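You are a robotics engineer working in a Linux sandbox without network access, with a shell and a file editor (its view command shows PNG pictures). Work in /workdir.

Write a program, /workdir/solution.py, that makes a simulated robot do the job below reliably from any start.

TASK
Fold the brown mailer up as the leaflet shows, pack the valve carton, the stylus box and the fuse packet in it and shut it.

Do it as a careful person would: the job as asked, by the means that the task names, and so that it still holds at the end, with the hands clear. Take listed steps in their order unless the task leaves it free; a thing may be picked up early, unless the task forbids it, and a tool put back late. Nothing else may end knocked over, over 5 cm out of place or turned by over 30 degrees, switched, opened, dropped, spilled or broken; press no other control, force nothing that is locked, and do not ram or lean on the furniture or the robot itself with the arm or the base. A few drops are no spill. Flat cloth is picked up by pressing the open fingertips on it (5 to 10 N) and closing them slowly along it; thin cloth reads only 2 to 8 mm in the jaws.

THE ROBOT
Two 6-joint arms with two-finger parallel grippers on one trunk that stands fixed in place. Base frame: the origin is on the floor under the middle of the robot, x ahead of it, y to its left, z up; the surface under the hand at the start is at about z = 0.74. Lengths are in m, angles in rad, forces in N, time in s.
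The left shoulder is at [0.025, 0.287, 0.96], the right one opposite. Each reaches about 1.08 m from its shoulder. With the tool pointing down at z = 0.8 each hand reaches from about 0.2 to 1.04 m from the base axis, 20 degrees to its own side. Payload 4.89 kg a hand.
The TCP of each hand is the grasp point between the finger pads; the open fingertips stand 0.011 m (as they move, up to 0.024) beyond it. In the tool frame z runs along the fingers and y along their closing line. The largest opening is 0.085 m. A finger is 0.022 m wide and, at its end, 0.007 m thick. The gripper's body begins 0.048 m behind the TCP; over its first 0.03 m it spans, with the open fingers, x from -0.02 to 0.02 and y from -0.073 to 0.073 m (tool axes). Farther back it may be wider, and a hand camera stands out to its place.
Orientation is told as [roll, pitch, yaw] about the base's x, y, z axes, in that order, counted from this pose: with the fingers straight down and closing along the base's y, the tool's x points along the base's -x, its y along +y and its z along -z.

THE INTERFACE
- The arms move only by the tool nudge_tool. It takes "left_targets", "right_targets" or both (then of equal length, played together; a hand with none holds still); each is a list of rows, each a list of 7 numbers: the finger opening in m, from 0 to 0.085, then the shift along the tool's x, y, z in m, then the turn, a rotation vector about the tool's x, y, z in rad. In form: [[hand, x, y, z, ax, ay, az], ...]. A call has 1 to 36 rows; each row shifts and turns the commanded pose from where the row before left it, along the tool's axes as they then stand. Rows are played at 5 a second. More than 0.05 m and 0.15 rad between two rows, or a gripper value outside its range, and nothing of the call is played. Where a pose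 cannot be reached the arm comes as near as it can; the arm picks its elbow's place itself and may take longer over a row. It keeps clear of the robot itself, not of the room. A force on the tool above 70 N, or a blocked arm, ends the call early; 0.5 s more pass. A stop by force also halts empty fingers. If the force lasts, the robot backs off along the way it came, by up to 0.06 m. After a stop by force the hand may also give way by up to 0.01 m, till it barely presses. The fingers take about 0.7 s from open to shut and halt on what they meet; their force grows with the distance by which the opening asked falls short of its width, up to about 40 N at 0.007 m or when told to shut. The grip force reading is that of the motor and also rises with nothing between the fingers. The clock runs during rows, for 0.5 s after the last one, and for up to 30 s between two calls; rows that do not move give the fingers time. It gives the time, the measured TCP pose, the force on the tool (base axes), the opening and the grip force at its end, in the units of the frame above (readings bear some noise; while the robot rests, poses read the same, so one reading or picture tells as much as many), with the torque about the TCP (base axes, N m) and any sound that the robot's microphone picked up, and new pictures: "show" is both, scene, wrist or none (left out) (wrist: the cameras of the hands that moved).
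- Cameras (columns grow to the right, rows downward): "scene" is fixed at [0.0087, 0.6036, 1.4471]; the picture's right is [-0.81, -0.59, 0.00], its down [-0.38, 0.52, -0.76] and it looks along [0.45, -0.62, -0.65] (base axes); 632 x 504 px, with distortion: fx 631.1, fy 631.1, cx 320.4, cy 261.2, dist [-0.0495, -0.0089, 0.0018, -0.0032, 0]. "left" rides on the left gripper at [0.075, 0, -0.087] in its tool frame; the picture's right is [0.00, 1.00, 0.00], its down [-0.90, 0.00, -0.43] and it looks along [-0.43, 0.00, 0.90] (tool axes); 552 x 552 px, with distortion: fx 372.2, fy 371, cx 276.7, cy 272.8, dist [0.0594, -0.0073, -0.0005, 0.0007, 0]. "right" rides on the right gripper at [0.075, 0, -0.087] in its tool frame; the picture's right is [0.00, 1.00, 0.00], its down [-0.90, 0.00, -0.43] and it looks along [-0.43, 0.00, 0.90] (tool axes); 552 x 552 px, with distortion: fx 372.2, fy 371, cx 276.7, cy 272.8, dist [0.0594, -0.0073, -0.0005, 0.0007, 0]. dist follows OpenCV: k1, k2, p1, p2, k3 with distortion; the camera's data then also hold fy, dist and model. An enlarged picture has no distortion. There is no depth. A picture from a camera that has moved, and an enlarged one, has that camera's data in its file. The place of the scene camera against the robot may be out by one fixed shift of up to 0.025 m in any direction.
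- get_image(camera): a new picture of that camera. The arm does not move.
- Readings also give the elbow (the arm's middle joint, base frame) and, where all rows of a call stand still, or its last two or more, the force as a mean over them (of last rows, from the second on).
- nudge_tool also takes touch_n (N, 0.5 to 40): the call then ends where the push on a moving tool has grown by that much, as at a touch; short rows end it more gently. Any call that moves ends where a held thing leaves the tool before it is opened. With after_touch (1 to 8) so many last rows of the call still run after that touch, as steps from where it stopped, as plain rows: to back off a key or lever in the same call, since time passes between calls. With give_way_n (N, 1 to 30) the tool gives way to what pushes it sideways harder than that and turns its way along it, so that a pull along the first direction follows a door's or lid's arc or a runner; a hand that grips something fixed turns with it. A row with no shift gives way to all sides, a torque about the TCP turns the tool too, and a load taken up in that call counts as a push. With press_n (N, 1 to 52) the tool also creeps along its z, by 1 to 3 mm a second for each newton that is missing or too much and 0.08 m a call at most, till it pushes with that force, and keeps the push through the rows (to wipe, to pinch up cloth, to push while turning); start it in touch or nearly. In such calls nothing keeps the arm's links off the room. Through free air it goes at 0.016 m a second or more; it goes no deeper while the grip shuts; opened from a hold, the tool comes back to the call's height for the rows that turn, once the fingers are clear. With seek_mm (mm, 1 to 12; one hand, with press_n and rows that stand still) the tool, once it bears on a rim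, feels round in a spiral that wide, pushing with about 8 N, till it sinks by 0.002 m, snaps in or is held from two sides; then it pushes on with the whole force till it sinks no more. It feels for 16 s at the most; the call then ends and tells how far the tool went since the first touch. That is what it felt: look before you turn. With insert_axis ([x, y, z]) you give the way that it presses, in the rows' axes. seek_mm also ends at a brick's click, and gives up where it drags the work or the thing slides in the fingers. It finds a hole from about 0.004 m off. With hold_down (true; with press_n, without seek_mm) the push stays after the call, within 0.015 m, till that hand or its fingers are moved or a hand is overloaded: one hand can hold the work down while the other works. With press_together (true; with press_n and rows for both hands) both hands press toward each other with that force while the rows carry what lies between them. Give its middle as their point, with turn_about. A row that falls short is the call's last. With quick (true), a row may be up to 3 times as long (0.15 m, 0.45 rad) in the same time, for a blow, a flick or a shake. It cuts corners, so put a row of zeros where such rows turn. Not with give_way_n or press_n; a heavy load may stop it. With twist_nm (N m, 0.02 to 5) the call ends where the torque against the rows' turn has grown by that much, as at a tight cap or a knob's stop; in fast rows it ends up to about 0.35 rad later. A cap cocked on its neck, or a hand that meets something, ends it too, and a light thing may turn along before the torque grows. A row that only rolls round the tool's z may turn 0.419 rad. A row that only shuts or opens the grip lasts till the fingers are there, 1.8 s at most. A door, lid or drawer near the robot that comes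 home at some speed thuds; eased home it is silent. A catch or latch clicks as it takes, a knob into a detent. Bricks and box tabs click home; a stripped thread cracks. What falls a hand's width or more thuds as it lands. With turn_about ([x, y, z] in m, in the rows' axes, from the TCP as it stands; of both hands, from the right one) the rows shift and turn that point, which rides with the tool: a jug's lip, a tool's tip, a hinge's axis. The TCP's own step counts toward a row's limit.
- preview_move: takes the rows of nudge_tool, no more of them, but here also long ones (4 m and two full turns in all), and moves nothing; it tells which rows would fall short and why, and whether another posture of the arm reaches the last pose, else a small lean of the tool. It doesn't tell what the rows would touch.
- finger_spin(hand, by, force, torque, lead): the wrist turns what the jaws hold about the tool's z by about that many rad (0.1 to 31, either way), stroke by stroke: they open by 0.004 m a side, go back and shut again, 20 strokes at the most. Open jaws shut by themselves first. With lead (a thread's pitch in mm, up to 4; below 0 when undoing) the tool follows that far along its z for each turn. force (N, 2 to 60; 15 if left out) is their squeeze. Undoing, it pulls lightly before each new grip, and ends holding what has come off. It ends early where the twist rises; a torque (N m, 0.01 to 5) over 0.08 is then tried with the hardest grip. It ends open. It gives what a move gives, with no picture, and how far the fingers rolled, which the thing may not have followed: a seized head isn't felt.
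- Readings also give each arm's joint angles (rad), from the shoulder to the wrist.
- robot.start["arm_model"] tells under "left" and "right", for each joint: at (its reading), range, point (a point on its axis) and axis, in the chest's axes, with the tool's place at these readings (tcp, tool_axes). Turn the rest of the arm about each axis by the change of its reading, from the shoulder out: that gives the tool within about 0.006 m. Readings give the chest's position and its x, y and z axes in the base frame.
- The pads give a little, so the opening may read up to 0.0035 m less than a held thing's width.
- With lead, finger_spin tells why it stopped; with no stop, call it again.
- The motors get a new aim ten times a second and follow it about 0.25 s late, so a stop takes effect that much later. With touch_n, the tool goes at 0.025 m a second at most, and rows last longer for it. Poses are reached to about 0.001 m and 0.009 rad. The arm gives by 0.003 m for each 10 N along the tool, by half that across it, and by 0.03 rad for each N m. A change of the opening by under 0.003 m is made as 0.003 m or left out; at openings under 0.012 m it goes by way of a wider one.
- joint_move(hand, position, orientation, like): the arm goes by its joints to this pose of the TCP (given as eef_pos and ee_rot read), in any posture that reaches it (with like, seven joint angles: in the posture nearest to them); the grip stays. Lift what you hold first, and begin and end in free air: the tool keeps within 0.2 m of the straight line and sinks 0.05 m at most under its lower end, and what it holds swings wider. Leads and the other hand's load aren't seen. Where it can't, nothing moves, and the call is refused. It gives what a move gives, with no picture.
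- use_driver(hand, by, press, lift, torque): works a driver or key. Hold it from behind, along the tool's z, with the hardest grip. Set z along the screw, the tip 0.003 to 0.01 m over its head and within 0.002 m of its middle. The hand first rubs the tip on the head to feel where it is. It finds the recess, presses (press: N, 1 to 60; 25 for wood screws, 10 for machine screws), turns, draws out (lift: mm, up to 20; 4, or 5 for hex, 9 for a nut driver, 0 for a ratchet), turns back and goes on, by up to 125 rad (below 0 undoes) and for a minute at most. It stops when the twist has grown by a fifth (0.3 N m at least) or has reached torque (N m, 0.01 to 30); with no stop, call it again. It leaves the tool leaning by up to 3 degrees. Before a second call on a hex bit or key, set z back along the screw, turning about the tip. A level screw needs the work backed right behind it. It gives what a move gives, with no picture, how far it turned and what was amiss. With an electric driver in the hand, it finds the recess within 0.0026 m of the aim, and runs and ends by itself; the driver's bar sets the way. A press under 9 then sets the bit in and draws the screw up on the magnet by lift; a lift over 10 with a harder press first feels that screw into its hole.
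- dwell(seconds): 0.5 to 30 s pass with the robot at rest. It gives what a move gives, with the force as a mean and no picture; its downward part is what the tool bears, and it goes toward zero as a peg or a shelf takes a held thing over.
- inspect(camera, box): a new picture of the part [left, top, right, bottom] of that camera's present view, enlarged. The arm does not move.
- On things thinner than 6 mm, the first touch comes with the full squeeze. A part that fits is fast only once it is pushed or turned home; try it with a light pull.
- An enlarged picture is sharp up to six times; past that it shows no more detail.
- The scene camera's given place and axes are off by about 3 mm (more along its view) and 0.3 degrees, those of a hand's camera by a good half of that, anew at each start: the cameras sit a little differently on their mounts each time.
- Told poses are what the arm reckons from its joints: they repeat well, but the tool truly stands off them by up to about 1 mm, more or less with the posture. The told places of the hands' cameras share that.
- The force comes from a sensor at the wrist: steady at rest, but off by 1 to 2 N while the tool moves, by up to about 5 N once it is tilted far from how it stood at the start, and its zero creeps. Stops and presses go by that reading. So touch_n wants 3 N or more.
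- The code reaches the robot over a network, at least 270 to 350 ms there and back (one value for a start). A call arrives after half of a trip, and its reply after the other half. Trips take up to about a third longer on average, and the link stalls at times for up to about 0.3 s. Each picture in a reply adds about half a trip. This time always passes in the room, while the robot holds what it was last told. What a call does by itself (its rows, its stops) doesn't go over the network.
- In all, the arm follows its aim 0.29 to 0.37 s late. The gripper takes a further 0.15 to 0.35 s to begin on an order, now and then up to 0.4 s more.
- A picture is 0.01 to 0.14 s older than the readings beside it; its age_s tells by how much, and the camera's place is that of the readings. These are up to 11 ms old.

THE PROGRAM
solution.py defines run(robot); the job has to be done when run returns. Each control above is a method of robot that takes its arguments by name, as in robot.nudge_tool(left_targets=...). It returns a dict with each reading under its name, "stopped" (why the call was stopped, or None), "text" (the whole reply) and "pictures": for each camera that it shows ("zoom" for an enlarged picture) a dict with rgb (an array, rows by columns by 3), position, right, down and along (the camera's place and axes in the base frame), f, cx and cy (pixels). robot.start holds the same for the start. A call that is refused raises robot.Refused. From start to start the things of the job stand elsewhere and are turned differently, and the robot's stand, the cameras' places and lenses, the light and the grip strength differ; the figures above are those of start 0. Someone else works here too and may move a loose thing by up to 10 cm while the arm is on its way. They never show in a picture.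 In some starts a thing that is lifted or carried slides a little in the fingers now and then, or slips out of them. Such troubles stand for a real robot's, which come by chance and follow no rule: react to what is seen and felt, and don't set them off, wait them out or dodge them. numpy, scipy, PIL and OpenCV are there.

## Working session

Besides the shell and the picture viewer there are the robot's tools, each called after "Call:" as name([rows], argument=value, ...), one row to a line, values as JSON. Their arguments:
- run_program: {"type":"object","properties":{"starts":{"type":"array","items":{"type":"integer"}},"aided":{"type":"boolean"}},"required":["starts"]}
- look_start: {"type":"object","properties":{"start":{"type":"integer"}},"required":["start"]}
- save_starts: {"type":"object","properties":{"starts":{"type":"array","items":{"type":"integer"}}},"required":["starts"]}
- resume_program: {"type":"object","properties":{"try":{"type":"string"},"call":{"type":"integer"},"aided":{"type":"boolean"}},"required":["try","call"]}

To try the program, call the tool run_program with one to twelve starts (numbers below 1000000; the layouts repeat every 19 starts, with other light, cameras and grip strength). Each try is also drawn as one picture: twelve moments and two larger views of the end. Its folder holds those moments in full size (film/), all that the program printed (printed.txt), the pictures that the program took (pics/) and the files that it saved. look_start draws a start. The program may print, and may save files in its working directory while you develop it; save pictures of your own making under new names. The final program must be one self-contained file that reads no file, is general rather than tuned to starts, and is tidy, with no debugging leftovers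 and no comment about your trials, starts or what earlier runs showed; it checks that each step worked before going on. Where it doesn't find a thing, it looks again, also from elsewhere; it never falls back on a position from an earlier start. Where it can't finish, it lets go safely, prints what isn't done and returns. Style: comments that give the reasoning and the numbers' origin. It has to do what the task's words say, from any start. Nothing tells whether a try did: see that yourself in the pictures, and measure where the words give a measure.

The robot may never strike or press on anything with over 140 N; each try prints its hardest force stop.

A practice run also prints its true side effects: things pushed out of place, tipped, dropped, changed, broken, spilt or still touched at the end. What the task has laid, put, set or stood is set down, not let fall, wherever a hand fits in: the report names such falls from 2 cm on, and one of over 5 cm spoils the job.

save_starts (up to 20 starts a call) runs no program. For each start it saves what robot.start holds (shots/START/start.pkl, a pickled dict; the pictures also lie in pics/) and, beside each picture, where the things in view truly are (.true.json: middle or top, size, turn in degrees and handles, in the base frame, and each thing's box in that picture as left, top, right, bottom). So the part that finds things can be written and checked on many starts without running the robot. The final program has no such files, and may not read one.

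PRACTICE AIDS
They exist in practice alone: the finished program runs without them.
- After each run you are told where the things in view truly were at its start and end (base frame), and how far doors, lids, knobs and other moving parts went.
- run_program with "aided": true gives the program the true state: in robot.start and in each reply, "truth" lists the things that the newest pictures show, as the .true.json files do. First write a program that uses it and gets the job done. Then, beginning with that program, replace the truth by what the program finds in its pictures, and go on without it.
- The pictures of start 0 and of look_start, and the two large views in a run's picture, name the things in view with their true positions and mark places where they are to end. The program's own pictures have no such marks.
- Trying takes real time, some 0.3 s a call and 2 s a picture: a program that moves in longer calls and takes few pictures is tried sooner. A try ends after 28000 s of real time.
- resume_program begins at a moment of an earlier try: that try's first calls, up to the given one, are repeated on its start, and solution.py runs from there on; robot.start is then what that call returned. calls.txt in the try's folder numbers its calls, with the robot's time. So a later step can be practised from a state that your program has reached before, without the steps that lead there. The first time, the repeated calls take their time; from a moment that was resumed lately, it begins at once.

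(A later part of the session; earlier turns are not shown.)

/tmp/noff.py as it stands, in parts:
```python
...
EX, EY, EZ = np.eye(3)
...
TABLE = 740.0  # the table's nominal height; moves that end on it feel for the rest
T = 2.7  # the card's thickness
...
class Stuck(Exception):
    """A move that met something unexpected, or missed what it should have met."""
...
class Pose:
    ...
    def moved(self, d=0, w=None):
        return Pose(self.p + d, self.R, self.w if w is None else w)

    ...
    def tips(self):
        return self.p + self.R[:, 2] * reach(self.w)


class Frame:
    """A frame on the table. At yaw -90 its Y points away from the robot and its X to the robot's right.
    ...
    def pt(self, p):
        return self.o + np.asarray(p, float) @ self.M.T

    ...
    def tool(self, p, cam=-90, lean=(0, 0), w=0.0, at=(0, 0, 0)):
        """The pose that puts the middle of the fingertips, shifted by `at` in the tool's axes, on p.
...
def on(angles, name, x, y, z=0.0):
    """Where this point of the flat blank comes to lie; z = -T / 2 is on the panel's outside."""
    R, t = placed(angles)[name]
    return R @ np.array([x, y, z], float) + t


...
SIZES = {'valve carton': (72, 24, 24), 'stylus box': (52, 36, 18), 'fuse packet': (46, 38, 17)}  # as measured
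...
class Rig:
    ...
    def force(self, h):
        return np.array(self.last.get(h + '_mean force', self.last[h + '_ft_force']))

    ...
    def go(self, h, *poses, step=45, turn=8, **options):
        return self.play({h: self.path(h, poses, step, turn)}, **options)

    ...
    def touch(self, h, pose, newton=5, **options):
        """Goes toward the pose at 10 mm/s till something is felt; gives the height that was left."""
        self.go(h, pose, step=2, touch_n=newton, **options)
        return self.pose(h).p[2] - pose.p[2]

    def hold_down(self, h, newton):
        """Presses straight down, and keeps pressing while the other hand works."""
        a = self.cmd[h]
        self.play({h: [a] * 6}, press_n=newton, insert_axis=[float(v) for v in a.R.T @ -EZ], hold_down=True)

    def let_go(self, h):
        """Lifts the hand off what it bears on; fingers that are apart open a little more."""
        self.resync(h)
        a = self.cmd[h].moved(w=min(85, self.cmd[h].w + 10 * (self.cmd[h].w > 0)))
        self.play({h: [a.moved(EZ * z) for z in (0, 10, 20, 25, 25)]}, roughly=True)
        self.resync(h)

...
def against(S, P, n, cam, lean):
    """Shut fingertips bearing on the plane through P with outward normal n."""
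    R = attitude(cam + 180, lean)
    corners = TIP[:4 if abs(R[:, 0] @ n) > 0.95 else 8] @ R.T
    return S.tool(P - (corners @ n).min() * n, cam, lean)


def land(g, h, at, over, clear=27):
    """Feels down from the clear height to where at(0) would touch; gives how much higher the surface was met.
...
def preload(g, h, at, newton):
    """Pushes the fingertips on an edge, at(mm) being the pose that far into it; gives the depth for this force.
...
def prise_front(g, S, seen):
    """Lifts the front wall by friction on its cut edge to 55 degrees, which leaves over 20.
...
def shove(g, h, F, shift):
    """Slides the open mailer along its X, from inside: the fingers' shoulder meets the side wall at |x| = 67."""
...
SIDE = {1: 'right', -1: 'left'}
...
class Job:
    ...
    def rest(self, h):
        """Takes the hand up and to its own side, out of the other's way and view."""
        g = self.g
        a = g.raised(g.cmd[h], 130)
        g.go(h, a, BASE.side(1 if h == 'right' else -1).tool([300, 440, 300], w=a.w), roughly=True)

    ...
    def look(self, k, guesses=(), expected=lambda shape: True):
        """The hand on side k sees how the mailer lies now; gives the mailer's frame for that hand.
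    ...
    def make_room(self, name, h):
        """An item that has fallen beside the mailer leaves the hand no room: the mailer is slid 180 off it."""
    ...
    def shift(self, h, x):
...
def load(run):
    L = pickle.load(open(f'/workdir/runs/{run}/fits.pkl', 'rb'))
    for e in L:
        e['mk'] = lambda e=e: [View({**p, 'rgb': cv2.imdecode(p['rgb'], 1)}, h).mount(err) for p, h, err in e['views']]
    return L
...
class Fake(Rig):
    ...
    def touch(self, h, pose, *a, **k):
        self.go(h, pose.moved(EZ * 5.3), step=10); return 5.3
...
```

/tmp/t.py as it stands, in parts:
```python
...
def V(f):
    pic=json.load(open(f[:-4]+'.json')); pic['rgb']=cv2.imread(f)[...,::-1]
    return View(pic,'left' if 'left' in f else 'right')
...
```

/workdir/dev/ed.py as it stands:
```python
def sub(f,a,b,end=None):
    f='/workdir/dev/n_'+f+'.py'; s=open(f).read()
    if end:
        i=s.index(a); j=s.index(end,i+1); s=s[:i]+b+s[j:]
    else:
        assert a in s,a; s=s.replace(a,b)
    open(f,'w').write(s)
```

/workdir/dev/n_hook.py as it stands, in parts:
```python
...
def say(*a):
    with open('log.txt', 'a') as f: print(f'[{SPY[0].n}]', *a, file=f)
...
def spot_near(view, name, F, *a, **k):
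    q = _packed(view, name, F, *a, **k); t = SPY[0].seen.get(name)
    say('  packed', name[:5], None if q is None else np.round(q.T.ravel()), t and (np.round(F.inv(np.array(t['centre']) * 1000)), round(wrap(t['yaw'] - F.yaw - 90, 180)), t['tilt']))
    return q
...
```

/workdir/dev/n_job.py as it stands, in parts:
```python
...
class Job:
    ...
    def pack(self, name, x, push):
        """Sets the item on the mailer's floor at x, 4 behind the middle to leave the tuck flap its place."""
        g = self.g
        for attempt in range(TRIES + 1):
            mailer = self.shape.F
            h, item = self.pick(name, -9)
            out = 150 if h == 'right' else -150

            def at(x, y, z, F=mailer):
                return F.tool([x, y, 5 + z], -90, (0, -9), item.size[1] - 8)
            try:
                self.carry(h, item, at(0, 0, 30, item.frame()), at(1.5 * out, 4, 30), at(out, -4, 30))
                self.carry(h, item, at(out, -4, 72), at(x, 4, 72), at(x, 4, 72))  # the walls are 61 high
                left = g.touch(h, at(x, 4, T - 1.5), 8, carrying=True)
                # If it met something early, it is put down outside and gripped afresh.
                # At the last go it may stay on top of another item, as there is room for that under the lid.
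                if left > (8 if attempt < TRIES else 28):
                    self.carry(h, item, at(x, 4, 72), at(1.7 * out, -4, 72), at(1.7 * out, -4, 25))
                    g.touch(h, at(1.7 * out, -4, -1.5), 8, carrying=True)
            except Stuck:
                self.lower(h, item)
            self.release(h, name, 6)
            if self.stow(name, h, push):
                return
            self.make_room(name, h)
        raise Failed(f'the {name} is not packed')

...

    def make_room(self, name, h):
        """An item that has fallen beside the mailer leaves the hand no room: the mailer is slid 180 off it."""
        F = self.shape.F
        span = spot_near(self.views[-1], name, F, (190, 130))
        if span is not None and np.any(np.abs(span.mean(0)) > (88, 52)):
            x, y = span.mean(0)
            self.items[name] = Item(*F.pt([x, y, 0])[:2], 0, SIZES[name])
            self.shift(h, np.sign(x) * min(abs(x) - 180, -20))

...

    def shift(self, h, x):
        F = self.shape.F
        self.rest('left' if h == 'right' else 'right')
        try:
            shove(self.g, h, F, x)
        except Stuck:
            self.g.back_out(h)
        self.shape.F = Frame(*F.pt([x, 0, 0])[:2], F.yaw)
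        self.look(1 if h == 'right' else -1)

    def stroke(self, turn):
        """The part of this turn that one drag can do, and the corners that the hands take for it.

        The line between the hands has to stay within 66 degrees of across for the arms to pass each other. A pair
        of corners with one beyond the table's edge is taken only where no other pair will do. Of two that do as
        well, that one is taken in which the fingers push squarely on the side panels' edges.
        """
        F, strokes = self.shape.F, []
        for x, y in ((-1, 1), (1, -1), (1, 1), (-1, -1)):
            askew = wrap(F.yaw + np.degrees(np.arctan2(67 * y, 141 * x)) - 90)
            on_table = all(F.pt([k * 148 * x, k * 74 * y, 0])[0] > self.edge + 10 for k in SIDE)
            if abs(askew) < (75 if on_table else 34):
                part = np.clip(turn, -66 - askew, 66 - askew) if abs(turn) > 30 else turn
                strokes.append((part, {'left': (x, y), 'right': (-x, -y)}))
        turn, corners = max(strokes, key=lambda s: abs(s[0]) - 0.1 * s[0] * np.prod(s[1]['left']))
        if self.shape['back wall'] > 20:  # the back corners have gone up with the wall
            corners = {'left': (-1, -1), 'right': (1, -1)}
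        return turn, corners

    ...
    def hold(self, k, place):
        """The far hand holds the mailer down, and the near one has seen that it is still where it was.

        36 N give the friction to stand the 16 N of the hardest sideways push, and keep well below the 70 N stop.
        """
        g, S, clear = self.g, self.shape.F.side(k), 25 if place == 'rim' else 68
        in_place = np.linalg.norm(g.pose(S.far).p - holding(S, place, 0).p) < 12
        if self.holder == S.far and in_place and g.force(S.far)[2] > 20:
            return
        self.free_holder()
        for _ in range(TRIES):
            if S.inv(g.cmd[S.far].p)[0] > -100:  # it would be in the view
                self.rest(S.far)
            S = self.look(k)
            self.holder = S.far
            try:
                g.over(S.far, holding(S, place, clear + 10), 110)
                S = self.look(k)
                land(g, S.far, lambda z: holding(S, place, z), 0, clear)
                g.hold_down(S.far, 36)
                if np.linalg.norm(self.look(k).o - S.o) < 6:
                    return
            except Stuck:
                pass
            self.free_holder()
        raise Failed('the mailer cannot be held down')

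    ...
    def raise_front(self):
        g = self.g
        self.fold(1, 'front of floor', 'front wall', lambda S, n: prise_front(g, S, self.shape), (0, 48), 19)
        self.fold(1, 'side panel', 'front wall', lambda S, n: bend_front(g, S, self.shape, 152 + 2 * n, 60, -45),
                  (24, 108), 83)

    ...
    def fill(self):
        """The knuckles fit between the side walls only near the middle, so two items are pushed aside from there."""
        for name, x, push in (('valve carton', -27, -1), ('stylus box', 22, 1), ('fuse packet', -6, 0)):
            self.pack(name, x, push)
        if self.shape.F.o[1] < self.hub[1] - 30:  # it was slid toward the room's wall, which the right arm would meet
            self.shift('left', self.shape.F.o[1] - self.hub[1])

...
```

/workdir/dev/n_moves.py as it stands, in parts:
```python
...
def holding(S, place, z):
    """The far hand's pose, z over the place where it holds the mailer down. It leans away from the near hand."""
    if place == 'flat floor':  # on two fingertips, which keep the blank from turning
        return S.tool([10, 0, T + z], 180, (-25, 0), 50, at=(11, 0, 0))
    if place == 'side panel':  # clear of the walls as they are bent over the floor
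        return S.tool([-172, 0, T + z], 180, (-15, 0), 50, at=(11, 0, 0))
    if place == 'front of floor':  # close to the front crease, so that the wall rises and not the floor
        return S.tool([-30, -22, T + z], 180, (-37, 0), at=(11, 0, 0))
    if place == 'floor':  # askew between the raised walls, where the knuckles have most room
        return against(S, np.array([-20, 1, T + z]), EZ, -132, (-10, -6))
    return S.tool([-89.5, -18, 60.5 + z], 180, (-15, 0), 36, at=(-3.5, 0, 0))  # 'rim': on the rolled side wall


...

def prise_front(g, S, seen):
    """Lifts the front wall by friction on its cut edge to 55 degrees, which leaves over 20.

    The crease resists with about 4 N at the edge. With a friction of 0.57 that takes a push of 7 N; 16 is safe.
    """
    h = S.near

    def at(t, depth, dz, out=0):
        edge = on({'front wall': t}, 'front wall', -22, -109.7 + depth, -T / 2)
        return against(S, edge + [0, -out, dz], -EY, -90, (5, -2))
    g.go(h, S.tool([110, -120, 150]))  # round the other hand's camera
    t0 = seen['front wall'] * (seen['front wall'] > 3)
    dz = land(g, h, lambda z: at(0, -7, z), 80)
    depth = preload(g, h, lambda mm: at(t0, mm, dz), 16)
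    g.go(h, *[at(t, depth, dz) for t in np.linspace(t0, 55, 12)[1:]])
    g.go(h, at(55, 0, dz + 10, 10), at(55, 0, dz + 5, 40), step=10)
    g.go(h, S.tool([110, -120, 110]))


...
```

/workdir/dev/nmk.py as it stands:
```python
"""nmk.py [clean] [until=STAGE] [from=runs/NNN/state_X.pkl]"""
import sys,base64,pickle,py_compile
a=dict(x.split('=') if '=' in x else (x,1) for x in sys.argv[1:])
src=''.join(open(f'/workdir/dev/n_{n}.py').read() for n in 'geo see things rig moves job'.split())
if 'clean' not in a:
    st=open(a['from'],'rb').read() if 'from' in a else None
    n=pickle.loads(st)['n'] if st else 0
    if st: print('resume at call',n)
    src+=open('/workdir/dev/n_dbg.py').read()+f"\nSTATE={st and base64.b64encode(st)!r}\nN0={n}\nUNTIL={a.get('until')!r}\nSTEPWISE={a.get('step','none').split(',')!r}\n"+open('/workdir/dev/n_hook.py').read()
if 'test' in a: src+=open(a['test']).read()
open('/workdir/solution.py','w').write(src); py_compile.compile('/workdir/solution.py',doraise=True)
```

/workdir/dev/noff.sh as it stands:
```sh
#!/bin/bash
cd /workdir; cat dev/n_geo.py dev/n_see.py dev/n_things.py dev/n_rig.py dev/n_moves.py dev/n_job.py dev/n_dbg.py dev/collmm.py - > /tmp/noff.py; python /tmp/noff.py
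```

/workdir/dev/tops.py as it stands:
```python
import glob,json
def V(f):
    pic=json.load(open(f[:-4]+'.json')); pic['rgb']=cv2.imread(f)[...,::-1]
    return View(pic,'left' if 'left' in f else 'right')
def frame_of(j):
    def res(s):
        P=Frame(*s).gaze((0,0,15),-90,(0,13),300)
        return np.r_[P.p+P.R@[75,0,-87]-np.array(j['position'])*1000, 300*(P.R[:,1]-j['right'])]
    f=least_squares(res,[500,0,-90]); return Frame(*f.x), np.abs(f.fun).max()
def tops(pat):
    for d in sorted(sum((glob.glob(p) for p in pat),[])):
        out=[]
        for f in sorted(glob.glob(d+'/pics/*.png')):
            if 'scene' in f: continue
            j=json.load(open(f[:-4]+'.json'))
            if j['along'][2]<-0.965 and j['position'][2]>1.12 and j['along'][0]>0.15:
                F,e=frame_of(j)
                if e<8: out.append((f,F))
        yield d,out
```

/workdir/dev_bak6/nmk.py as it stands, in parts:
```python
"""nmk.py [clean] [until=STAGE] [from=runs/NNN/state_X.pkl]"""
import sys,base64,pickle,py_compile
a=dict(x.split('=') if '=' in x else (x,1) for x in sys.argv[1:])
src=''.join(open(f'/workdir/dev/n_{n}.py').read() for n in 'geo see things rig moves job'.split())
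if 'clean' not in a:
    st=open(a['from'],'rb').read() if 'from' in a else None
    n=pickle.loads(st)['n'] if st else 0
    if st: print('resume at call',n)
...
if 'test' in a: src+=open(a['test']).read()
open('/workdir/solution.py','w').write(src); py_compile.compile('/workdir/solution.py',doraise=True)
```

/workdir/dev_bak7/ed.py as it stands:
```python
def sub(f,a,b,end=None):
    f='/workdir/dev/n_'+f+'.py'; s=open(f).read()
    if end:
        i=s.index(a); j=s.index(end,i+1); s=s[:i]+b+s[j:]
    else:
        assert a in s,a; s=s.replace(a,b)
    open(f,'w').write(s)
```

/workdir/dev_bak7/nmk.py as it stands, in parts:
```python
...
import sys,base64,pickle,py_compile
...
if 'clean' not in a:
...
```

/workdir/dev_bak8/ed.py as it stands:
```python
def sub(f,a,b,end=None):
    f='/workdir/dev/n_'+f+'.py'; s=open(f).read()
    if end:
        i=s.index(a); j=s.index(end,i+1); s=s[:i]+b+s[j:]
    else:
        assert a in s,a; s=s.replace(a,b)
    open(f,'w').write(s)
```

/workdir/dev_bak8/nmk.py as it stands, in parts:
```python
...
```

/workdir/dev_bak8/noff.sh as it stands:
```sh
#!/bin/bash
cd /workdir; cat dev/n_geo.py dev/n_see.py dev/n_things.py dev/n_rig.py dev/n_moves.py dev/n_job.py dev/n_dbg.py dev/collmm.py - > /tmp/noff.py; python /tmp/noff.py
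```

```bash
cd /workdir; cat > dev/t_spike.py <<'E'

def raise_front(self):
    g = self.g; out = {}
    for i in range(10):
        for name, hold, push, w, lean in (('36/16', 36, 16, 0, -37), ('36/13', 36, 13, 0, -37), ('30/13', 30, 13, 0, -37), ('36/16 open', 36, 16, 12, -37)):
            S = self.look(1); res = ''
            if abs(S.o[0] - 467) > 25:
                pass
            def hd(z): return S.tool([-30, -22, T + z], 180, (lean, 0), w, at=(11, 0, 0))
            def at(depth, dz):
                edge = on({}, 'front wall', -22, -109.7 + depth, -T / 2)
                return against(S, edge + [0, 0, dz], -EY, -90, (5, -2))
            try:
                res = 'L'; land(g, 'left', hd, 0, 12)
                res = 'H'; g.hold_down('left', hold)
                g.go('right', S.tool([110, -120, 150]))
                res = 'R'; dz = land(g, 'right', lambda z: at(-7, z), 80, 10)
                res = 'P'; d = preload(g, 'right', lambda mm: at(mm, dz), push)
                res = 'Q'; g.go('right', *[at(d, dz)] * 5)
                res = '%.0f' % -(g.force('right') @ S.M)[1]
                g.go('right', at(-10, dz + 5), at(-10, 80), S.tool([110, -120, 150]))
            except Stuck as e:
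                g.let_go('right'); g.go('right', at(-10, 80), S.tool([110, -120, 150]))
            g.let_go('left')
            out.setdefault(name, []).append(res)
    for k, v in out.items(): print(k, ' '.join(v))
    print(self.shape.F.o, self.shape.F.yaw)
Job.raise_front = raise_front
E
python dev/nmk.py from=runs/066_start1015/state_raise_front.pkl until=raise_front test=dev/t_spike.py
```

```text
resume at call 103
```

Call:
resume_program(try="runs/066_start1015", call=103)

```text
start 1015: the program ran to its end; ended at 1506 s after 482 calls; force stops 1, the hardest at 70 N; side effects: none; picture: runs/068_start1015/film.png
truly, at the start (base frame, m): brown mailer middle [0.41, -0.042, 0.741], turned -118.0 degrees; valve carton middle [0.431, 0.241, 0.752], turned 107.0 degrees; brown mailer inside top [0.413, -0.044, 0.743], turned -118.0 degrees; stylus box middle [0.494, -0.285, 0.749], turned 174.0 degrees; fuse packet middle [0.347, -0.292, 0.748], turned -100.0 degrees; brown mailer left inner wall middle [0.496, 0.117, 0.741], turned to -0.0 degrees (shut 90.0, open 0.0); brown mailer left wall top middle [0.481, 0.089, 0.741], turned to -0.0 degrees (shut 90.0, open 0.0); brown mailer left back ear middle [0.53, 0.015, 0.741], turned to 0.0 degrees (shut 90.0, open 0.0); brown mailer left outer wall middle [0.466, 0.061, 0.741], turned to -0.0 degrees (shut 90.0, open 0.0); brown mailer left lid wing middle [0.597, -0.032, 0.741], turned to 0.0 degrees (shut 90.0, open 0.0); brown mailer right lid wing middle [0.504, -0.205, 0.741], turned to 0.0 degrees (shut 90.0, open 0.0); brown mailer tuck flap middle [0.616, -0.154, 0.741], turned to -0.0 degrees (shut 90.0, open 0.0); brown mailer left front ear middle [0.391, 0.09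, 0.741], turned to -0.0 degrees (shut 90.0, open 0.0); brown mailer right back ear middle [0.429, -0.175, 0.741], turned to 0.0 degrees (shut 90.0, open 0.0); brown mailer back wall middle [0.481, -0.081, 0.741], turned to -0.0 degrees (shut 90.0, open 0.0); brown mailer lid middle [0.55, -0.118, 0.741], turned to -0.0 degrees (shut 90.0, open 0.0)
truly, at the end (base frame, m): brown mailer middle [0.494, 0.004, 0.741], turned -85.0 degrees; valve carton middle [0.433, 0.389, 0.752], turned 180.0 degrees; brown mailer inside top [0.498, 0.004, 0.743], turned -85.0 degrees; stylus box middle [0.501, -0.39, 0.749], turned 180.0 degrees; fuse packet middle [0.393, -0.391, 0.748], turned -180.0 degrees; brown mailer left lid wing middle [0.552, 0.108, 0.848], turned to 0.0 degrees (shut 90.0, open 0.0); brown mailer right lid wing middle [0.571, -0.088, 0.849], turned to 0.6 degrees (shut 90.0, open 0.0); brown mailer left inner wall middle [0.476, 0.184, 0.742], turned to 0.1 degrees (shut 90.0, open 0.0); brown mailer tuck flap middle [0.573, 0.011, 0.922], turned to 0.1 degrees (shut 90.0, open 0.0); brown mailer right inner wall middle [0.511, -0.177, 0.742], turned to -0.1 degrees (shut 90.0, open 0.0); brown mailer left wall top middle [0.479, 0.153, 0.742], turned to -0.2 degrees (shut 90.0, open 0.0); brown mailer right wall top middle [0.508, -0.146, 0.742], turned to -0.0 degrees (shut 90.0, open 0.0); brown mailer left back ear middle [0.545, 0.116, 0.768], turned to -15.0 degrees (shut 90.0, open 0.0); brown mailer left outer wall middle [0.482, 0.121, 0.742], turned to 0.2 degrees (shut 90.0, open 0.0); brown mailer right front ear middle [0.425, -0.111, 0.742], turned to 0.2 degrees (shut 90.0, open 0.0); brown mailer right outer wall middle [0.505, -0.113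, 0.742], turned to 0.1 degrees (shut 90.0, open 0.0)
truly, parts that move: brown mailer left inner wall turns from 90 (shut) to 0 (open) degrees: -0 at the start, -0 to 0.3 on the way, 0.1 at the end; brown mailer left wall top turns from 90 (shut) to 0 (open) degrees: -0 at the start, -0.3 to -0 on the way, -0.2 at the end; brown mailer left back ear turns from 90 (shut) to 0 (open) degrees: 0 at the start, -15.7 to 0 on the way, -15 at the end; brown mailer left outer wall turns from 90 (shut) to 0 (open) degrees: -0 at the start, -0 to 0.7 on the way, 0.2 at the end; brown mailer left lid wing turns from 90 (shut) to 0 (open) degrees: 0 at the start, 0 to 0 on the way, 0 at the end; brown mailer right lid wing turns from 90 (shut) to 0 (open) degrees: 0 at the start, 0 to 1.3 on the way, 0.6 at the end; brown mailer tuck flap turns from 90 (shut) to 0 (open) degrees: -0 at the start, -0 to 0.3 on the way, 0.1 at the end; brown mailer left front ear turns from 90 (shut) to 0 (open) degrees: -0 at the start, -0 to 0.5 on the way, 0.3 at the end
36/16 15 14 14 P 14 14 15 13 13 13
36/13 13 13 13 13 13 12 13 11 11 11
30/13 12 13 12 12 12 12 11 11 11 11
36/16 open 14 14 14 15 14 15 14 14 13 14
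[491.78292424   5.29598851 740.        ] -84.54340759724592
done 583
```

```bash
cd /workdir; sed -i "s|for name, hold, push, w, lean in .*|for name, hold, push, w, lean in (('36/19', 36, 19, 0, -37), ('36/19 open', 36, 19, 12, -37), ('36/14', 36, 14, 0, -37), ('42/19', 42, 19, 0, -37)):|; s/range(10)/range(14)/" dev/t_spike.py; python dev/nmk.py from=runs/066_start1015/state_raise_front.pkl until=raise_front test=dev/t_spike.py; grep -h " preload" runs/05[6-9]*/log.txt runs/06[0-6]*/log.txt | grep -v STUCK | awk '{print $(NF-1)}' | sort | uniq -c | tr '\n' ';'; grep -h "prise_front r" runs/05[6-9]*/log.txt runs/06[0-6]*/log.txt | grep -o " f=[0-9-]*([0-9-]*)" | grep -o "([0-9-]*)" | sort | uniq -c | tr '\n' ';'
```

```text
resume at call 103
      3 -13.;      4 -14.;     12 -15.;     14 -16.;      5 -17.;      2 -18.;      1 -6.;      5 (0);      4 (20);     17 (21);     11 (22);      7 (23);      1 (28);      1 (30);
```

Call:
resume_program(try="runs/066_start1015", call=103)

```text
start 1015: the program ran to its end; ended at 1969 s after 674 calls; force stops 1, the hardest at 70 N; side effects: none; picture: runs/069_start1015/film.png
truly, at the start (base frame, m): brown mailer middle [0.41, -0.042, 0.741], turned -118.0 degrees; valve carton middle [0.431, 0.241, 0.752], turned 107.0 degrees; brown mailer inside top [0.413, -0.044, 0.743], turned -118.0 degrees; stylus box middle [0.494, -0.285, 0.749], turned 174.0 degrees; fuse packet middle [0.347, -0.292, 0.748], turned -100.0 degrees; brown mailer left inner wall middle [0.496, 0.117, 0.741], turned to -0.0 degrees (shut 90.0, open 0.0); brown mailer left wall top middle [0.481, 0.089, 0.741], turned to -0.0 degrees (shut 90.0, open 0.0); brown mailer left back ear middle [0.53, 0.015, 0.741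], turned to 0.0 degrees (shut 90.0, open 0.0); brown mailer left outer wall middle [0.466, 0.061, 0.741], turned to -0.0 degrees (shut 90.0, open 0.0); brown mailer left lid wing middle [0.597, -0.032, 0.741], turned to 0.0 degrees (shut 90.0, open 0.0); brown mailer right lid wing middle [0.504, -0.205, 0.741], turned to 0.0 degrees (shut 90.0, open 0.0); brown mailer tuck flap middle [0.616, -0.154, 0.741], turned to -0.0 degrees (shut 90.0, open 0.0); brown mailer left front ear middle [0.391, 0.09, 0.741], turned to -0.0 degrees (shut 90.0, open 0.0); brown mailer right back ear middle [0.429, -0.175, 0.741], turned to 0.0 degrees (shut 90.0, open 0.0); brown mailer back wall middle [0.481, -0.081, 0.741], turned to -0.0 degrees (shut 90.0, open 0.0); brown mailer lid middle [0.55, -0.118, 0.741], turned to -0.0 degrees (shut 90.0, open 0.0)
truly, at the end (base frame, m): brown mailer middle [0.524, 0.004, 0.741], turned -80.0 degrees; valve carton middle [0.433, 0.389, 0.752], turned 180.0 degrees; brown mailer inside top [0.528, 0.005, 0.743], turned -80.0 degrees; stylus box middle [0.501, -0.39, 0.749], turned 180.0 degrees; fuse packet middle [0.393, -0.391, 0.748], turned -180.0 degrees; brown mailer left lid wing middle [0.576, 0.113, 0.848], turned to 0.0 degrees (shut 90.0, open 0.0); brown mailer left inner wall middle [0.493, 0.183, 0.742], turned to 0.0 degrees (shut 90.0, open 0.0); brown mailer right lid wing middle [0.61, -0.08, 0.848], turned to 0.5 degrees (shut 90.0, open 0.0); brown mailer tuck flap middle [0.606, 0.019, 0.922], turned to 0.1 degrees (shut 90.0, open 0.0); brown mailer left wall top middle [0.498, 0.152, 0.742], turned to -0.2 degrees (shut 90.0, open 0.0); brown mailer right inner wall middle [0.555, -0.174, 0.742], turned to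 -0.1 degrees (shut 90.0, open 0.0); brown mailer left back ear middle [0.567, 0.12, 0.768], turned to -14.8 degrees (shut 90.0, open 0.0); brown mailer right front ear middle [0.465, -0.115, 0.742], turned to 0.2 degrees (shut 90.0, open 0.0); brown mailer right wall top middle [0.55, -0.143, 0.742], turned to -0.1 degrees (shut 90.0, open 0.0); brown mailer left outer wall middle [0.504, 0.12, 0.742], turned to 0.2 degrees (shut 90.0, open 0.0); brown mailer left front ear middle [0.428, 0.097, 0.742], turned to 0.3 degrees (shut 90.0, open 0.0)
truly, parts that move: brown mailer left inner wall turns from 90 (shut) to 0 (open) degrees: -0 at the start, -0 to 0.3 on the way, 0 at the end; brown mailer left wall top turns from 90 (shut) to 0 (open) degrees: -0 at the start, -0.3 to -0 on the way, -0.2 at the end; brown mailer left back ear turns from 90 (shut) to 0 (open) degrees: 0 at the start, -15.7 to 0 on the way, -14.8 at the end; brown mailer left outer wall turns from 90 (shut) to 0 (open) degrees: -0 at the start, -0 to 0.6 on the way, 0.2 at the end; brown mailer left lid wing turns from 90 (shut) to 0 (open) degrees: 0 at the start, 0 to 0 on the way, 0 at the end; brown mailer right lid wing turns from 90 (shut) to 0 (open) degrees: 0 at the start, 0 to 1.3 on the way, 0.5 at the end; brown mailer tuck flap turns from 90 (shut) to 0 (open) degrees: -0 at the start, -0 to 0.3 on the way, 0.1 at the end; brown mailer left front ear turns from 90 (shut) to 0 (open) degrees: -0 at the start, -0 to 0.6 on the way, 0.3 at the end
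36/19 P 18 16 16 16 16 16 15 17 16 15 16 17 17
36/19 open 15 17 16 16 16 15 15 17 16 15 17 16 17 16
36/14 14 13 13 13 12 13 13 13 12 14 11 12 11 14
42/19 17 17 18 16 17 17 18 17 18 16 15 18 17 18
[520.96529746   5.44249279 740.        ] -79.85041792879538
done 775
```

```bash
cd /workdir/dev; python - <<'E'
from ed import sub
sub('moves',"return S.tool([-30, -22, T + z], 180, (-37, 0), at=(11, 0, 0))","return S.tool([-30, -22, T + z], 180, (-37, 0), 14, at=(11, 0, 0))")
sub('moves',"def prise_front(g, S, seen):","def prise_front(g, S, seen, newton):")
sub('moves',"With a friction of 0.57 that takes a push of 7 N; 16 is safe.","With a friction of 0.57 that takes a push of over 7 N.")
sub('moves',"lambda mm: at(t0, mm, dz), 16)","lambda mm: at(t0, mm, dz), newton)")
sub('job',"lambda S, n: prise_front(g, S, self.shape), (0, 48), 19)","lambda S, n: prise_front(g, S, self.shape, 13 + 2 * n),\n                  (0, 48), 19)")
sub('job',"36 N give the friction to stand the 16 N of","36 N give the friction to stand the 17 N of")
sub('job','    def shift(self, h, x):','''    def shift(self, x):
        """Slides the open mailer sideways, with the hand on the side that it goes to, so that the arms stay apart."""
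        F, k = self.shape.F, 1 if x > 0 else -1
        self.rest(SIDE[-k])
        try:
            shove(self.g, SIDE[k], F, x)
        except Stuck:
            self.g.let_go(SIDE[k])
        self.shape.F = Frame(*F.pt([x, 0, 0])[:2], F.yaw)
        self.look(k)

''',end='    def stroke')
sub('job',"self.shift(h, np.sign(x)","self.shift(np.sign(x)")
sub('job',"def make_room(self, name, h):","def make_room(self, name):")
sub('job',"self.make_room(name, h)","self.make_room(name)")
sub('job',"self.shift('left', self.shape.F.o[1]","self.shift(self.shape.F.o[1]")
E
cat > t_drop.py <<'E'

DROP = {'valve carton': -108, 'fuse packet': 116}
_carry2 = Job.carry
def carry(self, h, item, *poses):
    name = [n for n, i in self.items.items() if i is item]
    if name and name[0] in DROP and len(poses) == 3 and poses[0].tips[2] > TABLE + 60:
        x = DROP.pop(name[0]); F = self.shape.F; g = self.g; w = item.size[1] - 8
        x0 = np.sign(x) * 165
        g.go(h, F.tool([x0, -4, 20], -90, (0, -9), w)); g.touch(h, F.tool([x0, -4, 3.5], -90, (0, -9), w), 8)
        g.go(h, *[g.cmd[h].moved(w=w + 20)] * 5); g.go(h, g.cmd[h].moved(EZ * 50)); g.go(h, g.cmd[h].moved(w=0))
        far = item.size[1] / 2 + 7
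        g.go(h, F.tool([x0 + np.sign(x) * (far + 12), -4, 50], -90, (np.sign(x) * 15, -9)), F.tool([x0 + np.sign(x) * (far + 12), -4, 6], -90, (np.sign(x) * 15, -9)))
        g.go(h, F.tool([x + np.sign(x) * far, -4, 6], -90, (np.sign(x) * 15, -9)), step=6)
        g.go(h, F.tool([x0, -4, 40], -90, (0, -9)), F.tool([x0, -4, 77], -90, (0, -9)))
        say('TESTDROP', name); raise Stuck('test')
    _carry2(self, h, item, *poses)
Job.carry = carry
E
cd ..; python dev/nmk.py from=runs/066_start1011/state_fill.pkl test=dev/t_drop.py
```

```text
resume at call 256
```

Call:
resume_program(try="runs/066_start1011", call=256, aided=true)

```text
start 1011: the program ran to its end; ended at 1390 s after 153 calls; force stops 0; side effects: none; picture: runs/070_start1011/film.png
truly, at the start (base frame, m): brown mailer middle [0.371, -0.028, 0.741], turned -90.0 degrees; valve carton middle [0.309, 0.236, 0.752], turned -150.0 degrees; brown mailer inside top [0.375, -0.028, 0.743], turned -90.0 degrees; stylus box middle [0.472, -0.216, 0.749], turned -80.0 degrees; fuse packet middle [0.468, -0.345, 0.748], turned -43.0 degrees; brown mailer left lid wing middle [0.531, 0.069, 0.741], turned to 0.0 degrees (shut 90.0, open 0.0); mailer leaflet middle [0.73, -0.149, 0.873], turned -93.0 degrees; brown mailer right lid wing middle [0.529, -0.128, 0.741], turned to 0.0 degrees (shut 90.0, open 0.0); brown mailer left back ear middle [0.451, 0.079, 0.741], turned to 0.0 degrees (shut 90.0, open 0.0); brown mailer tuck flap middle [0.605, -0.03, 0.741], turned to -0.0 degrees (shut 90.0, open 0.0); brown mailer right back ear middle [0.449, -0.136, 0.741], turned to 0.0 degrees (shut 90.0, open 0.0); brown mailer right inner wall middle [0.369, -0.209, 0.741],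 turned to -0.0 degrees (shut 90.0, open 0.0); brown mailer lid middle [0.53, -0.03, 0.741], turned to -0.0 degrees (shut 90.0, open 0.0); brown mailer right wall top middle [0.369, -0.178, 0.741], turned to -0.0 degrees (shut 90.0, open 0.0); brown mailer right outer wall middle [0.37, -0.146, 0.741], turned to -0.0 degrees (shut 90.0, open 0.0); brown mailer back wall middle [0.451, -0.029, 0.741], turned to -0.0 degrees (shut 90.0, open 0.0)
truly, at the end (base frame, m): brown mailer middle [0.468, -0.006, 0.741], turned -88.0 degrees; brown mailer left wall top middle [0.465, 0.08, 0.799], turned to 93.1 degrees (shut 90.0, open 0.0); brown mailer right wall top middle [0.471, -0.091, 0.799], turned to 94.2 degrees (shut 90.0, open 0.0); brown mailer left outer wall middle [0.465, 0.083, 0.771], turned to 89.5 degrees (shut 90.0, open 0.0); brown mailer right outer wall middle [0.471, -0.094, 0.771], turned to 89.5 degrees (shut 90.0, open 0.0); brown mailer left lid wing middle [0.466, 0.071, 0.776], turned to 92.0 degrees (shut 90.0, open 0.0); brown mailer left inner wall middle [0.465, 0.076, 0.771], turned to 86.1 degrees (shut 90.0, open 0.0); brown mailer right lid wing middle [0.472, -0.082, 0.776], turned to 92.2 degrees (shut 90.0, open 0.0); brown mailer right inner wall middle [0.471, -0.087, 0.771], turned to 85.1 degrees (shut 90.0, open 0.0); brown mailer lid middle [0.468, -0.006, 0.797], turned to 91.4 degrees (shut 90.0, open 0.0); mailer leaflet middle [0.73, -0.149, 0.873], turned -93.0 degrees; brown mailer front wall middle [0.416, -0.008, 0.77], turned to 89.2 degrees (shut 90.0, open 0.0); brown mailer tuck flap middle [0.419, -0.007, 0.77], turned to 88.1 degrees (shut 90.0, open 0.0); brown mailer back wall middle [0.519, -0.004, 0.771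], turned to 91.2 degrees (shut 90.0, open 0.0)
truly, parts that move: brown mailer left lid wing turns from 90 (shut) to 0 (open) degrees: 0 at the start, -1.5 to 172 on the way, 92 at the end; brown mailer right lid wing turns from 90 (shut) to 0 (open) degrees: 0 at the start, 0 to 172 on the way, 92.2 at the end; brown mailer left back ear turns from 90 (shut) to 0 (open) degrees: 0 at the start, -33.7 to 163.5 on the way, 89.5 at the end; brown mailer tuck flap turns from 90 (shut) to 0 (open) degrees: -0 at the start, -5.1 to 111.4 on the way, 88.1 at the end; brown mailer right back ear turns from 90 (shut) to 0 (open) degrees: 0 at the start, -33.7 to 162.9 on the way, 89.5 at the end; brown mailer right inner wall turns from 90 (shut) to 0 (open) degrees: -0 at the start, -0 to 101.6 on the way, 85.1 at the end; brown mailer lid turns from 90 (shut) to 0 (open) degrees: -0 at the start, -9.3 to 91.4 on the way, 91.4 at the end; brown mailer right wall top turns from 90 (shut) to 0 (open) degrees: -0 at the start, -0 to 99.4 on the way, 94.2 at the end
done 407
```

```bash
cd /workdir; d=$(ls -d runs/* | tail -1); echo $d; grep -v "^\[[0-9]*\] -  " $d/log.txt | cut -c1-150
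```

```text
runs/070_start1011
[256] == fill t=918 edge=195.0 wall=-685.0 [471.  -1. -88.]
[272] TESTDROP ['valve carton']
[275]             l err +2.7,+1.0,+0.0 272/62 tuck=5(0) Lin=90(85) Rtop=90(95)
[276]   packed valve None (array([-107.,   -6.,   12.]), 0, 0)
[277]   packed valve None (array([-107.,   -6.,   12.]), 0, 0)
[277]   packed valve [-121.  -93.  -42.   32.] (array([-107.,   -6.,   12.]), 0, 0)
[282] shove       r err -2.8,-0.6,+0.3 275/39 Rtop=90(95) Rin=90(85) moved -5,-3,2
[296]   packed valve [-42. -18. -20.  38.] (array([-31.,   1.,  15.]), 0, 0)
[302] push_item   l err +1.7,+1.1,+0.3 325/37 Rtop=90(95) Rin=90(85)
[303]   packed valve [-66. -41. -35.  37.] (array([-54.,   0.,  15.]), 1, 0)
[317]   packed stylu [  7.  41. -19.  31.] (array([28.,  6., 12.]), 0, 0)
[323] push_item   r err -2.9,-0.7,+0.4 269/31 Rtop=90(95) Rin=90(85)
[324]   packed stylu [ 30.  64. -19.  31.] (array([51.,  5., 12.]), -1, 0)
[340] TESTDROP ['fuse packet']
[344]   packed fuse  None (array([114.,  -2.,   8.]), -2, 0)
[345]   packed fuse  None (array([114.,  -2.,   8.]), -2, 0)
[345]   packed fuse  [ 92. 132. -27.  21.] (array([114.,  -2.,   8.]), -2, 0)
[350] shove       l err +1.8,+1.1,+0.0 333/44 f=92 tuck=5(0) Lin=90(85) Rtop=90(95) moved 5,-0,-1
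[364]   packed fuse  [-23.  14. -15.  30.] (array([-2.,  7., 11.]), 0, 0)
[364] == shut t=1217 edge=195.0 wall=-685.0 [464.  -2. -88.]
[371] land        r err -2.6,-1.0,+0.2 248/44 Lin=90(85) Rtop=90(95)
[378] fold_flap   r err -2.8,-0.8,+0.1 304/36 tuck=61(54) Lin=90(85) Rtop=90(95)
[382] fold_wing   r err -2.4,-0.8,+0.1 335/40 tuck=59(53) Lin=90(85) Rw=94(92)
[391] land        l err +2.0,+0.8,+0.0 334/33 tuck=60(53) Rtop=90(94) Rin=90(85)
[395] fold_wing   l err +1.5,+0.9,+0.3 382/32 tuck=60(53) Lw=95(92) Rtop=90(94) Rin=90(85)
[399]   (left tool) ['left']
[407]   stands out 0 510 43
[407]   lid steps [1, 1, 1, 1, 0, 0, 2, 3, 3, 4, 15, 39, 60] 91.4
[407] DONE
```

```bash
cd /workdir; cat dev/tops.py - > /tmp/t.py <<'E'
L=load('070_start1011'); F=Frame(*[e for e in L if e['n']<=345][-1]['fit'][0])
t=[]
for f in sorted(glob.glob('runs/070_start1011/pics/*right.png')):
    j=json.load(open(f[:-4]+'.json'))
    if j['along'][0]>0.58 and j['position'][2]>1.0 and abs(j['along'][1])<0.1:
        v=V(f); print(f,[(q.round().T.ravel().tolist() if q is not None else None) for q in (spot_near(v,n,F,(79,50),True) for n in SIZES)]); t.append(cv2.imread(f)[60:330,100:450])
cv2.imwrite('/tmp/a.png',np.hstack(t))
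E
dev/noff.sh < /tmp/t.py; python dev/nmk.py
```

```text
runs/070_start1011/pics/401_right.png [[-65.0, -39.0, -35.0, 40.0], [30.0, 65.0, -22.0, 30.0], None]
```

View /tmp/a.png

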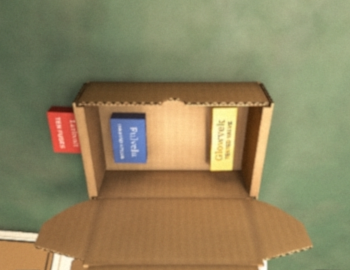

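Call:
run_program(starts=[2001,2002,2003,2004,2005,2006,2007,2008,2009,2010,2011,2012], aided=true)

```text
start 2001: the program ran to its end; ended at 1262 s after 355 calls; force stops 0; side effects: none; picture: runs/071_start2001/film.png
truly, at the start (base frame, m): brown mailer middle [0.418, -0.046, 0.741], turned -60.0 degrees; valve carton middle [0.46, 0.251, 0.752], turned 29.0 degrees; brown mailer inside top [0.421, -0.044, 0.743], turned -60.0 degrees; stylus box middle [0.654, -0.255, 0.749], turned -68.0 degrees; fuse packet middle [0.574, -0.282, 0.748], turned -100.0 degrees; brown mailer right inner wall middle [0.509, -0.203, 0.741], turned to -0.0 degrees (shut 90.0, open 0.0); brown mailer right wall top middle [0.493, -0.176, 0.741], turned to -0.0 degrees (shut 90.0, open 0.0); brown mailer right outer wall middle [0.477, -0.148, 0.741], turned to -0.0 degrees (shut 90.0, open 0.0); mailer leaflet middle [0.791, 0.069, 0.873], turned -82.0 degrees; brown mailer right front ear middle [0.403, -0.179, 0.741], turned to -0.0 degrees (shut 90.0, open 0.0); brown mailer right back ear middle [0.54, -0.099, 0.741], turned to 0.0 degrees (shut 90.0, open 0.0); brown mailer tuck flap middle [0.621, 0.072, 0.741], turned to -0.0 degrees (shut 90.0, open 0.0); brown mailer left lid wing middle [0.507, 0.119, 0.741], turned to 0.0 degrees (shut 90.0, open 0.0); brown mailer right lid wing middle [0.605, -0.051, 0.741], turned to 0.0 degrees (shut 90.0, open 0.0); brown mailer lid middle [0.556, 0.034, 0.741], turned to -0.0 degrees (shut 90.0, open 0.0); brown mailer front wall middle [0.349, -0.087, 0.741], turned to 0.0 degrees (shut 90.0, open 0.0)
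truly, at the end (base frame, m): brown mailer left wall top middle [0.469, 0.087, 0.799], turned to 93.8 degrees (shut 90.0, open 0.0); brown mailer right wall top middle [0.479, -0.083, 0.799], turned to 94.1 degrees (shut 90.0, open 0.0); brown mailer left outer wall middle [0.469, 0.09, 0.771], turned to 89.5 degrees (shut 90.0, open 0.0); brown mailer left lid wing middle [0.471, 0.078, 0.776], turned to 91.8 degrees (shut 90.0, open 0.0); brown mailer left inner wall middle [0.469, 0.083, 0.771], turned to 85.5 degrees (shut 90.0, open 0.0); brown mailer right outer wall middle [0.479, -0.087, 0.771], turned to 89.5 degrees (shut 90.0, open 0.0); brown mailer right lid wing middle [0.479, -0.074, 0.776], turned to 92.8 degrees (shut 90.0, open 0.0); brown mailer right inner wall middle [0.478, -0.079, 0.771], turned to 85.2 degrees (shut 90.0, open 0.0); brown mailer lid middle [0.474, 0.002, 0.797], turned to 91.4 degrees (shut 90.0, open 0.0); brown mailer front wall middle [0.422, -0.001, 0.77], turned to 89.3 degrees (shut 90.0, open 0.0); brown mailer tuck flap middle [0.425, -0.001, 0.769], turned to 88.1 degrees (shut 90.0, open 0.0); brown mailer back wall middle [0.525, 0.005, 0.771], turned to 91.1 degrees (shut 90.0, open 0.0)
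truly, parts that move: brown mailer right inner wall turns from 90 (shut) to 0 (open) degrees: -0 at the start, -0 to 103.5 on the way, 85.2 at the end; brown mailer right wall top turns from 90 (shut) to 0 (open) degrees: -0 at the start, -0 to 98.3 on the way, 94.1 at the end; brown mailer right outer wall turns from 90 (shut) to 0 (open) degrees: -0 at the start, -0 to 90.5 on the way, 89.5 at the end; brown mailer right front ear turns from 90 (shut) to 0 (open) degrees: -0 at the start, -24 to 155.6 on the way, 89.4 at the end; brown mailer right back ear turns from 90 (shut) to 0 (open) degrees: 0 at the start, -27.8 to 163.3 on the way, 89.5 at the end; brown mailer tuck flap turns from 90 (shut) to 0 (open) degrees: -0 at the start, -3.1 to 109.8 on the way, 88.1 at the end; brown mailer left lid wing turns from 90 (shut) to 0 (open) degrees: 0 at the start, -1.4 to 172 on the way, 91.8 at the end; brown mailer right lid wing turns from 90 (shut) to 0 (open) degrees: 0 at the start, 0 to 172 on the way, 92.8 at the end
done 353

start 2002: the program ran to its end; ended at 1324 s after 376 calls; force stops 0; side effects: none; picture: runs/071_start2002/film.png
truly, at the start (base frame, m): brown mailer middle [0.356, 0.047, 0.741], turned -122.0 degrees; valve carton middle [0.324, 0.292, 0.752], turned -158.0 degrees; brown mailer inside top [0.359, 0.045, 0.743], turned -122.0 degrees; fuse packet middle [0.588, -0.209, 0.748], turned 90.0 degrees; brown mailer left inner wall middle [0.452, 0.201, 0.741], turned to -0.0 degrees (shut 90.0, open 0.0); brown mailer left wall top middle [0.435, 0.175, 0.741], turned to -0.0 degrees (shut 90.0, open 0.0); brown mailer left back ear middle [0.48, 0.097, 0.741], turned to 0.0 degrees (shut 90.0, open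 0.0); brown mailer left outer wall middle [0.418, 0.147, 0.741], turned to -0.0 degrees (shut 90.0, open 0.0); brown mailer left lid wing middle [0.543, 0.046, 0.741], turned to 0.0 degrees (shut 90.0, open 0.0); mailer leaflet middle [0.79, -0.019, 0.873], turned -79.0 degrees; brown mailer tuck flap middle [0.555, -0.077, 0.741], turned to -0.0 degrees (shut 90.0, open 0.0); brown mailer left front ear middle [0.346, 0.18, 0.741], turned to -0.0 degrees (shut 90.0, open 0.0)
truly, at the end (base frame, m): brown mailer left wall top middle [0.468, 0.104, 0.799], turned to 93.6 degrees (shut 90.0, open 0.0); brown mailer left outer wall middle [0.468, 0.108, 0.771], turned to 89.5 degrees (shut 90.0, open 0.0); brown mailer left lid wing middle [0.47, 0.095, 0.776], turned to 92.3 degrees (shut 90.0, open 0.0); brown mailer right wall top middle [0.474, -0.066, 0.799], turned to 93.3 degrees (shut 90.0, open 0.0); brown mailer right outer wall middle [0.474, -0.069, 0.771], turned to 89.5 degrees (shut 90.0, open 0.0); brown mailer right lid wing middle [0.475, -0.057, 0.776], turned to 91.3 degrees (shut 90.0, open 0.0); brown mailer right inner wall middle [0.474, -0.062, 0.771], turned to 86.0 degrees (shut 90.0, open 0.0); brown mailer lid middle [0.471, 0.019, 0.797], turned to 91.4 degrees (shut 90.0, open 0.0); brown mailer front wall middle [0.419, 0.018, 0.77], turned to 89.2 degrees (shut 90.0, open 0.0); brown mailer back wall middle [0.522, 0.021, 0.771], turned to 91.2 degrees (shut 90.0, open 0.0)
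truly, parts that move: brown mailer left inner wall turns from 90 (shut) to 0 (open) degrees: -0 at the start, -0 to 101.9 on the way, 85.7 at the end; brown mailer left wall top turns from 90 (shut) to 0 (open) degrees: -0 at the start, -1.2 to 98.2 on the way, 93.6 at the end; brown mailer left back ear turns from 90 (shut) to 0 (open) degrees: 0 at the start, -39.8 to 163.9 on the way, 89.5 at the end; brown mailer left outer wall turns from 90 (shut) to 0 (open) degrees: -0 at the start, -0.4 to 90.5 on the way, 89.5 at the end; brown mailer left lid wing turns from 90 (shut) to 0 (open) degrees: 0 at the start, -1.5 to 172 on the way, 92.3 at the end; brown mailer tuck flap turns from 90 (shut) to 0 (open) degrees: -0 at the start, -3.6 to 113.2 on the way, 88.2 at the end; brown mailer left front ear turns from 90 (shut) to 0 (open) degrees: -0 at the start, -21.3 to 161.4 on the way, 89.4 at the end; brown mailer right lid wing turns from 90 (shut) to 0 (open) degrees: 0 at the start, 0 to 172 on the way, 91.3 at the end
done 374

start 2003: the program ran to its end; ended at 1250 s after 364 calls; force stops 0; side effects: none; picture: runs/071_start2003/film.png
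truly, at the start (base frame, m): brown mailer middle [0.41, -0.042, 0.741], turned -118.0 degrees; valve carton middle [0.431, 0.241, 0.752], turned 107.0 degrees; brown mailer inside top [0.413, -0.044, 0.743], turned -118.0 degrees; stylus box middle [0.494, -0.285, 0.749], turned 174.0 degrees; fuse packet middle [0.347, -0.292, 0.748], turned -100.0 degrees; brown mailer left inner wall middle [0.496, 0.117, 0.741], turned to -0.0 degrees (shut 90.0, open 0.0); brown mailer left wall top middle [0.481, 0.089, 0.741], turned to -0.0 degrees (shut 90.0, open 0.0); brown mailer right lid wing middle [0.504, -0.205, 0.741], turned to 0.0 degrees (shut 90.0, open 0.0); brown mailer left outer wall middle [0.466, 0.061, 0.741], turned to -0.0 degrees (shut 90.0, open 0.0); brown mailer left back ear middle [0.53, 0.015, 0.741], turned to 0.0 degrees (shut 90.0, open 0.0); brown mailer left front ear middle [0.391, 0.09, 0.741], turned to -0.0 degrees (shut 90.0, open 0.0); brown mailer tuck flap middle [0.616, -0.154, 0.741], turned to -0.0 degrees (shut 90.0, open 0.0); brown mailer right back ear middle [0.429, -0.175, 0.741], turned to 0.0 degrees (shut 90.0, open 0.0); brown mailer left lid wing middle [0.597, -0.032, 0.741], turned to 0.0 degrees (shut 90.0, open 0.0); mailer leaflet middle [0.782, -0.124, 0.873], turned -76.0 degrees; brown mailer lid middle [0.55, -0.118, 0.741], turned to -0.0 degrees (shut 90.0, open 0.0)
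truly, at the end (base frame, m): brown mailer middle [0.471, 0.003, 0.741], turned -88.0 degrees; brown mailer left wall top middle [0.468, 0.088, 0.799], turned to 92.3 degrees (shut 90.0, open 0.0); brown mailer right wall top middle [0.474, -0.083, 0.799], turned to 91.7 degrees (shut 90.0, open 0.0); brown mailer left outer wall middle [0.468, 0.091, 0.771], turned to 89.5 degrees (shut 90.0, open 0.0); brown mailer left lid wing middle [0.469, 0.079, 0.776], turned to 91.4 degrees (shut 90.0, open 0.0); brown mailer right outer wall middle [0.474, -0.086, 0.771], turned to 89.5 degrees (shut 90.0, open 0.0); brown mailer right lid wing middle [0.475, -0.074, 0.776], turned to 91.1 degrees (shut 90.0, open 0.0); brown mailer right inner wall middle [0.474, -0.079, 0.771], turned to 87.6 degrees (shut 90.0, open 0.0); brown mailer lid middle [0.471, 0.003, 0.797], turned to 91.4 degrees (shut 90.0, open 0.0); brown mailer front wall middle [0.419, 0.001, 0.77], turned to 89.2 degrees (shut 90.0, open 0.0); brown mailer tuck flap middle [0.422, 0.001, 0.769], turned to 88.1 degrees (shut 90.0, open 0.0); brown mailer back wall middle [0.522, 0.004, 0.771], turned to 91.2 degrees (shut 90.0, open 0.0); mailer leaflet middle [0.782, -0.124, 0.873], turned -76.0 degrees
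truly, parts that move: brown mailer left inner wall turns from 90 (shut) to 0 (open) degrees: -0 at the start, -0 to 110.3 on the way, 87 at the end; brown mailer left wall top turns from 90 (shut) to 0 (open) degrees: -0 at the start, -1.2 to 98.1 on the way, 92.3 at the end; brown mailer right lid wing turns from 90 (shut) to 0 (open) degrees: 0 at the start, 0 to 172 on the way, 91.1 at the end; brown mailer left outer wall turns from 90 (shut) to 0 (open) degrees: -0 at the start, -0.1 to 90.5 on the way, 89.5 at the end; brown mailer left back ear turns from 90 (shut) to 0 (open) degrees: 0 at the start, -27.8 to 160.9 on the way, 89.5 at the end; brown mailer left front ear turns from 90 (shut) to 0 (open) degrees: -0 at the start, -19.4 to 162.4 on the way, 89.4 at the end; brown mailer tuck flap turns from 90 (shut) to 0 (open) degrees: -0 at the start, -1.8 to 110.4 on the way, 88.1 at the end; brown mailer right back ear turns from 90 (shut) to 0 (open) degrees: 0 at the start, -27.8 to 156.2 on the way, 89.4 at the end
done 362

start 2004: the program ran to its end; ended at 1232 s after 347 calls; force stops 0; side effects: none; picture: runs/071_start2004/film.png
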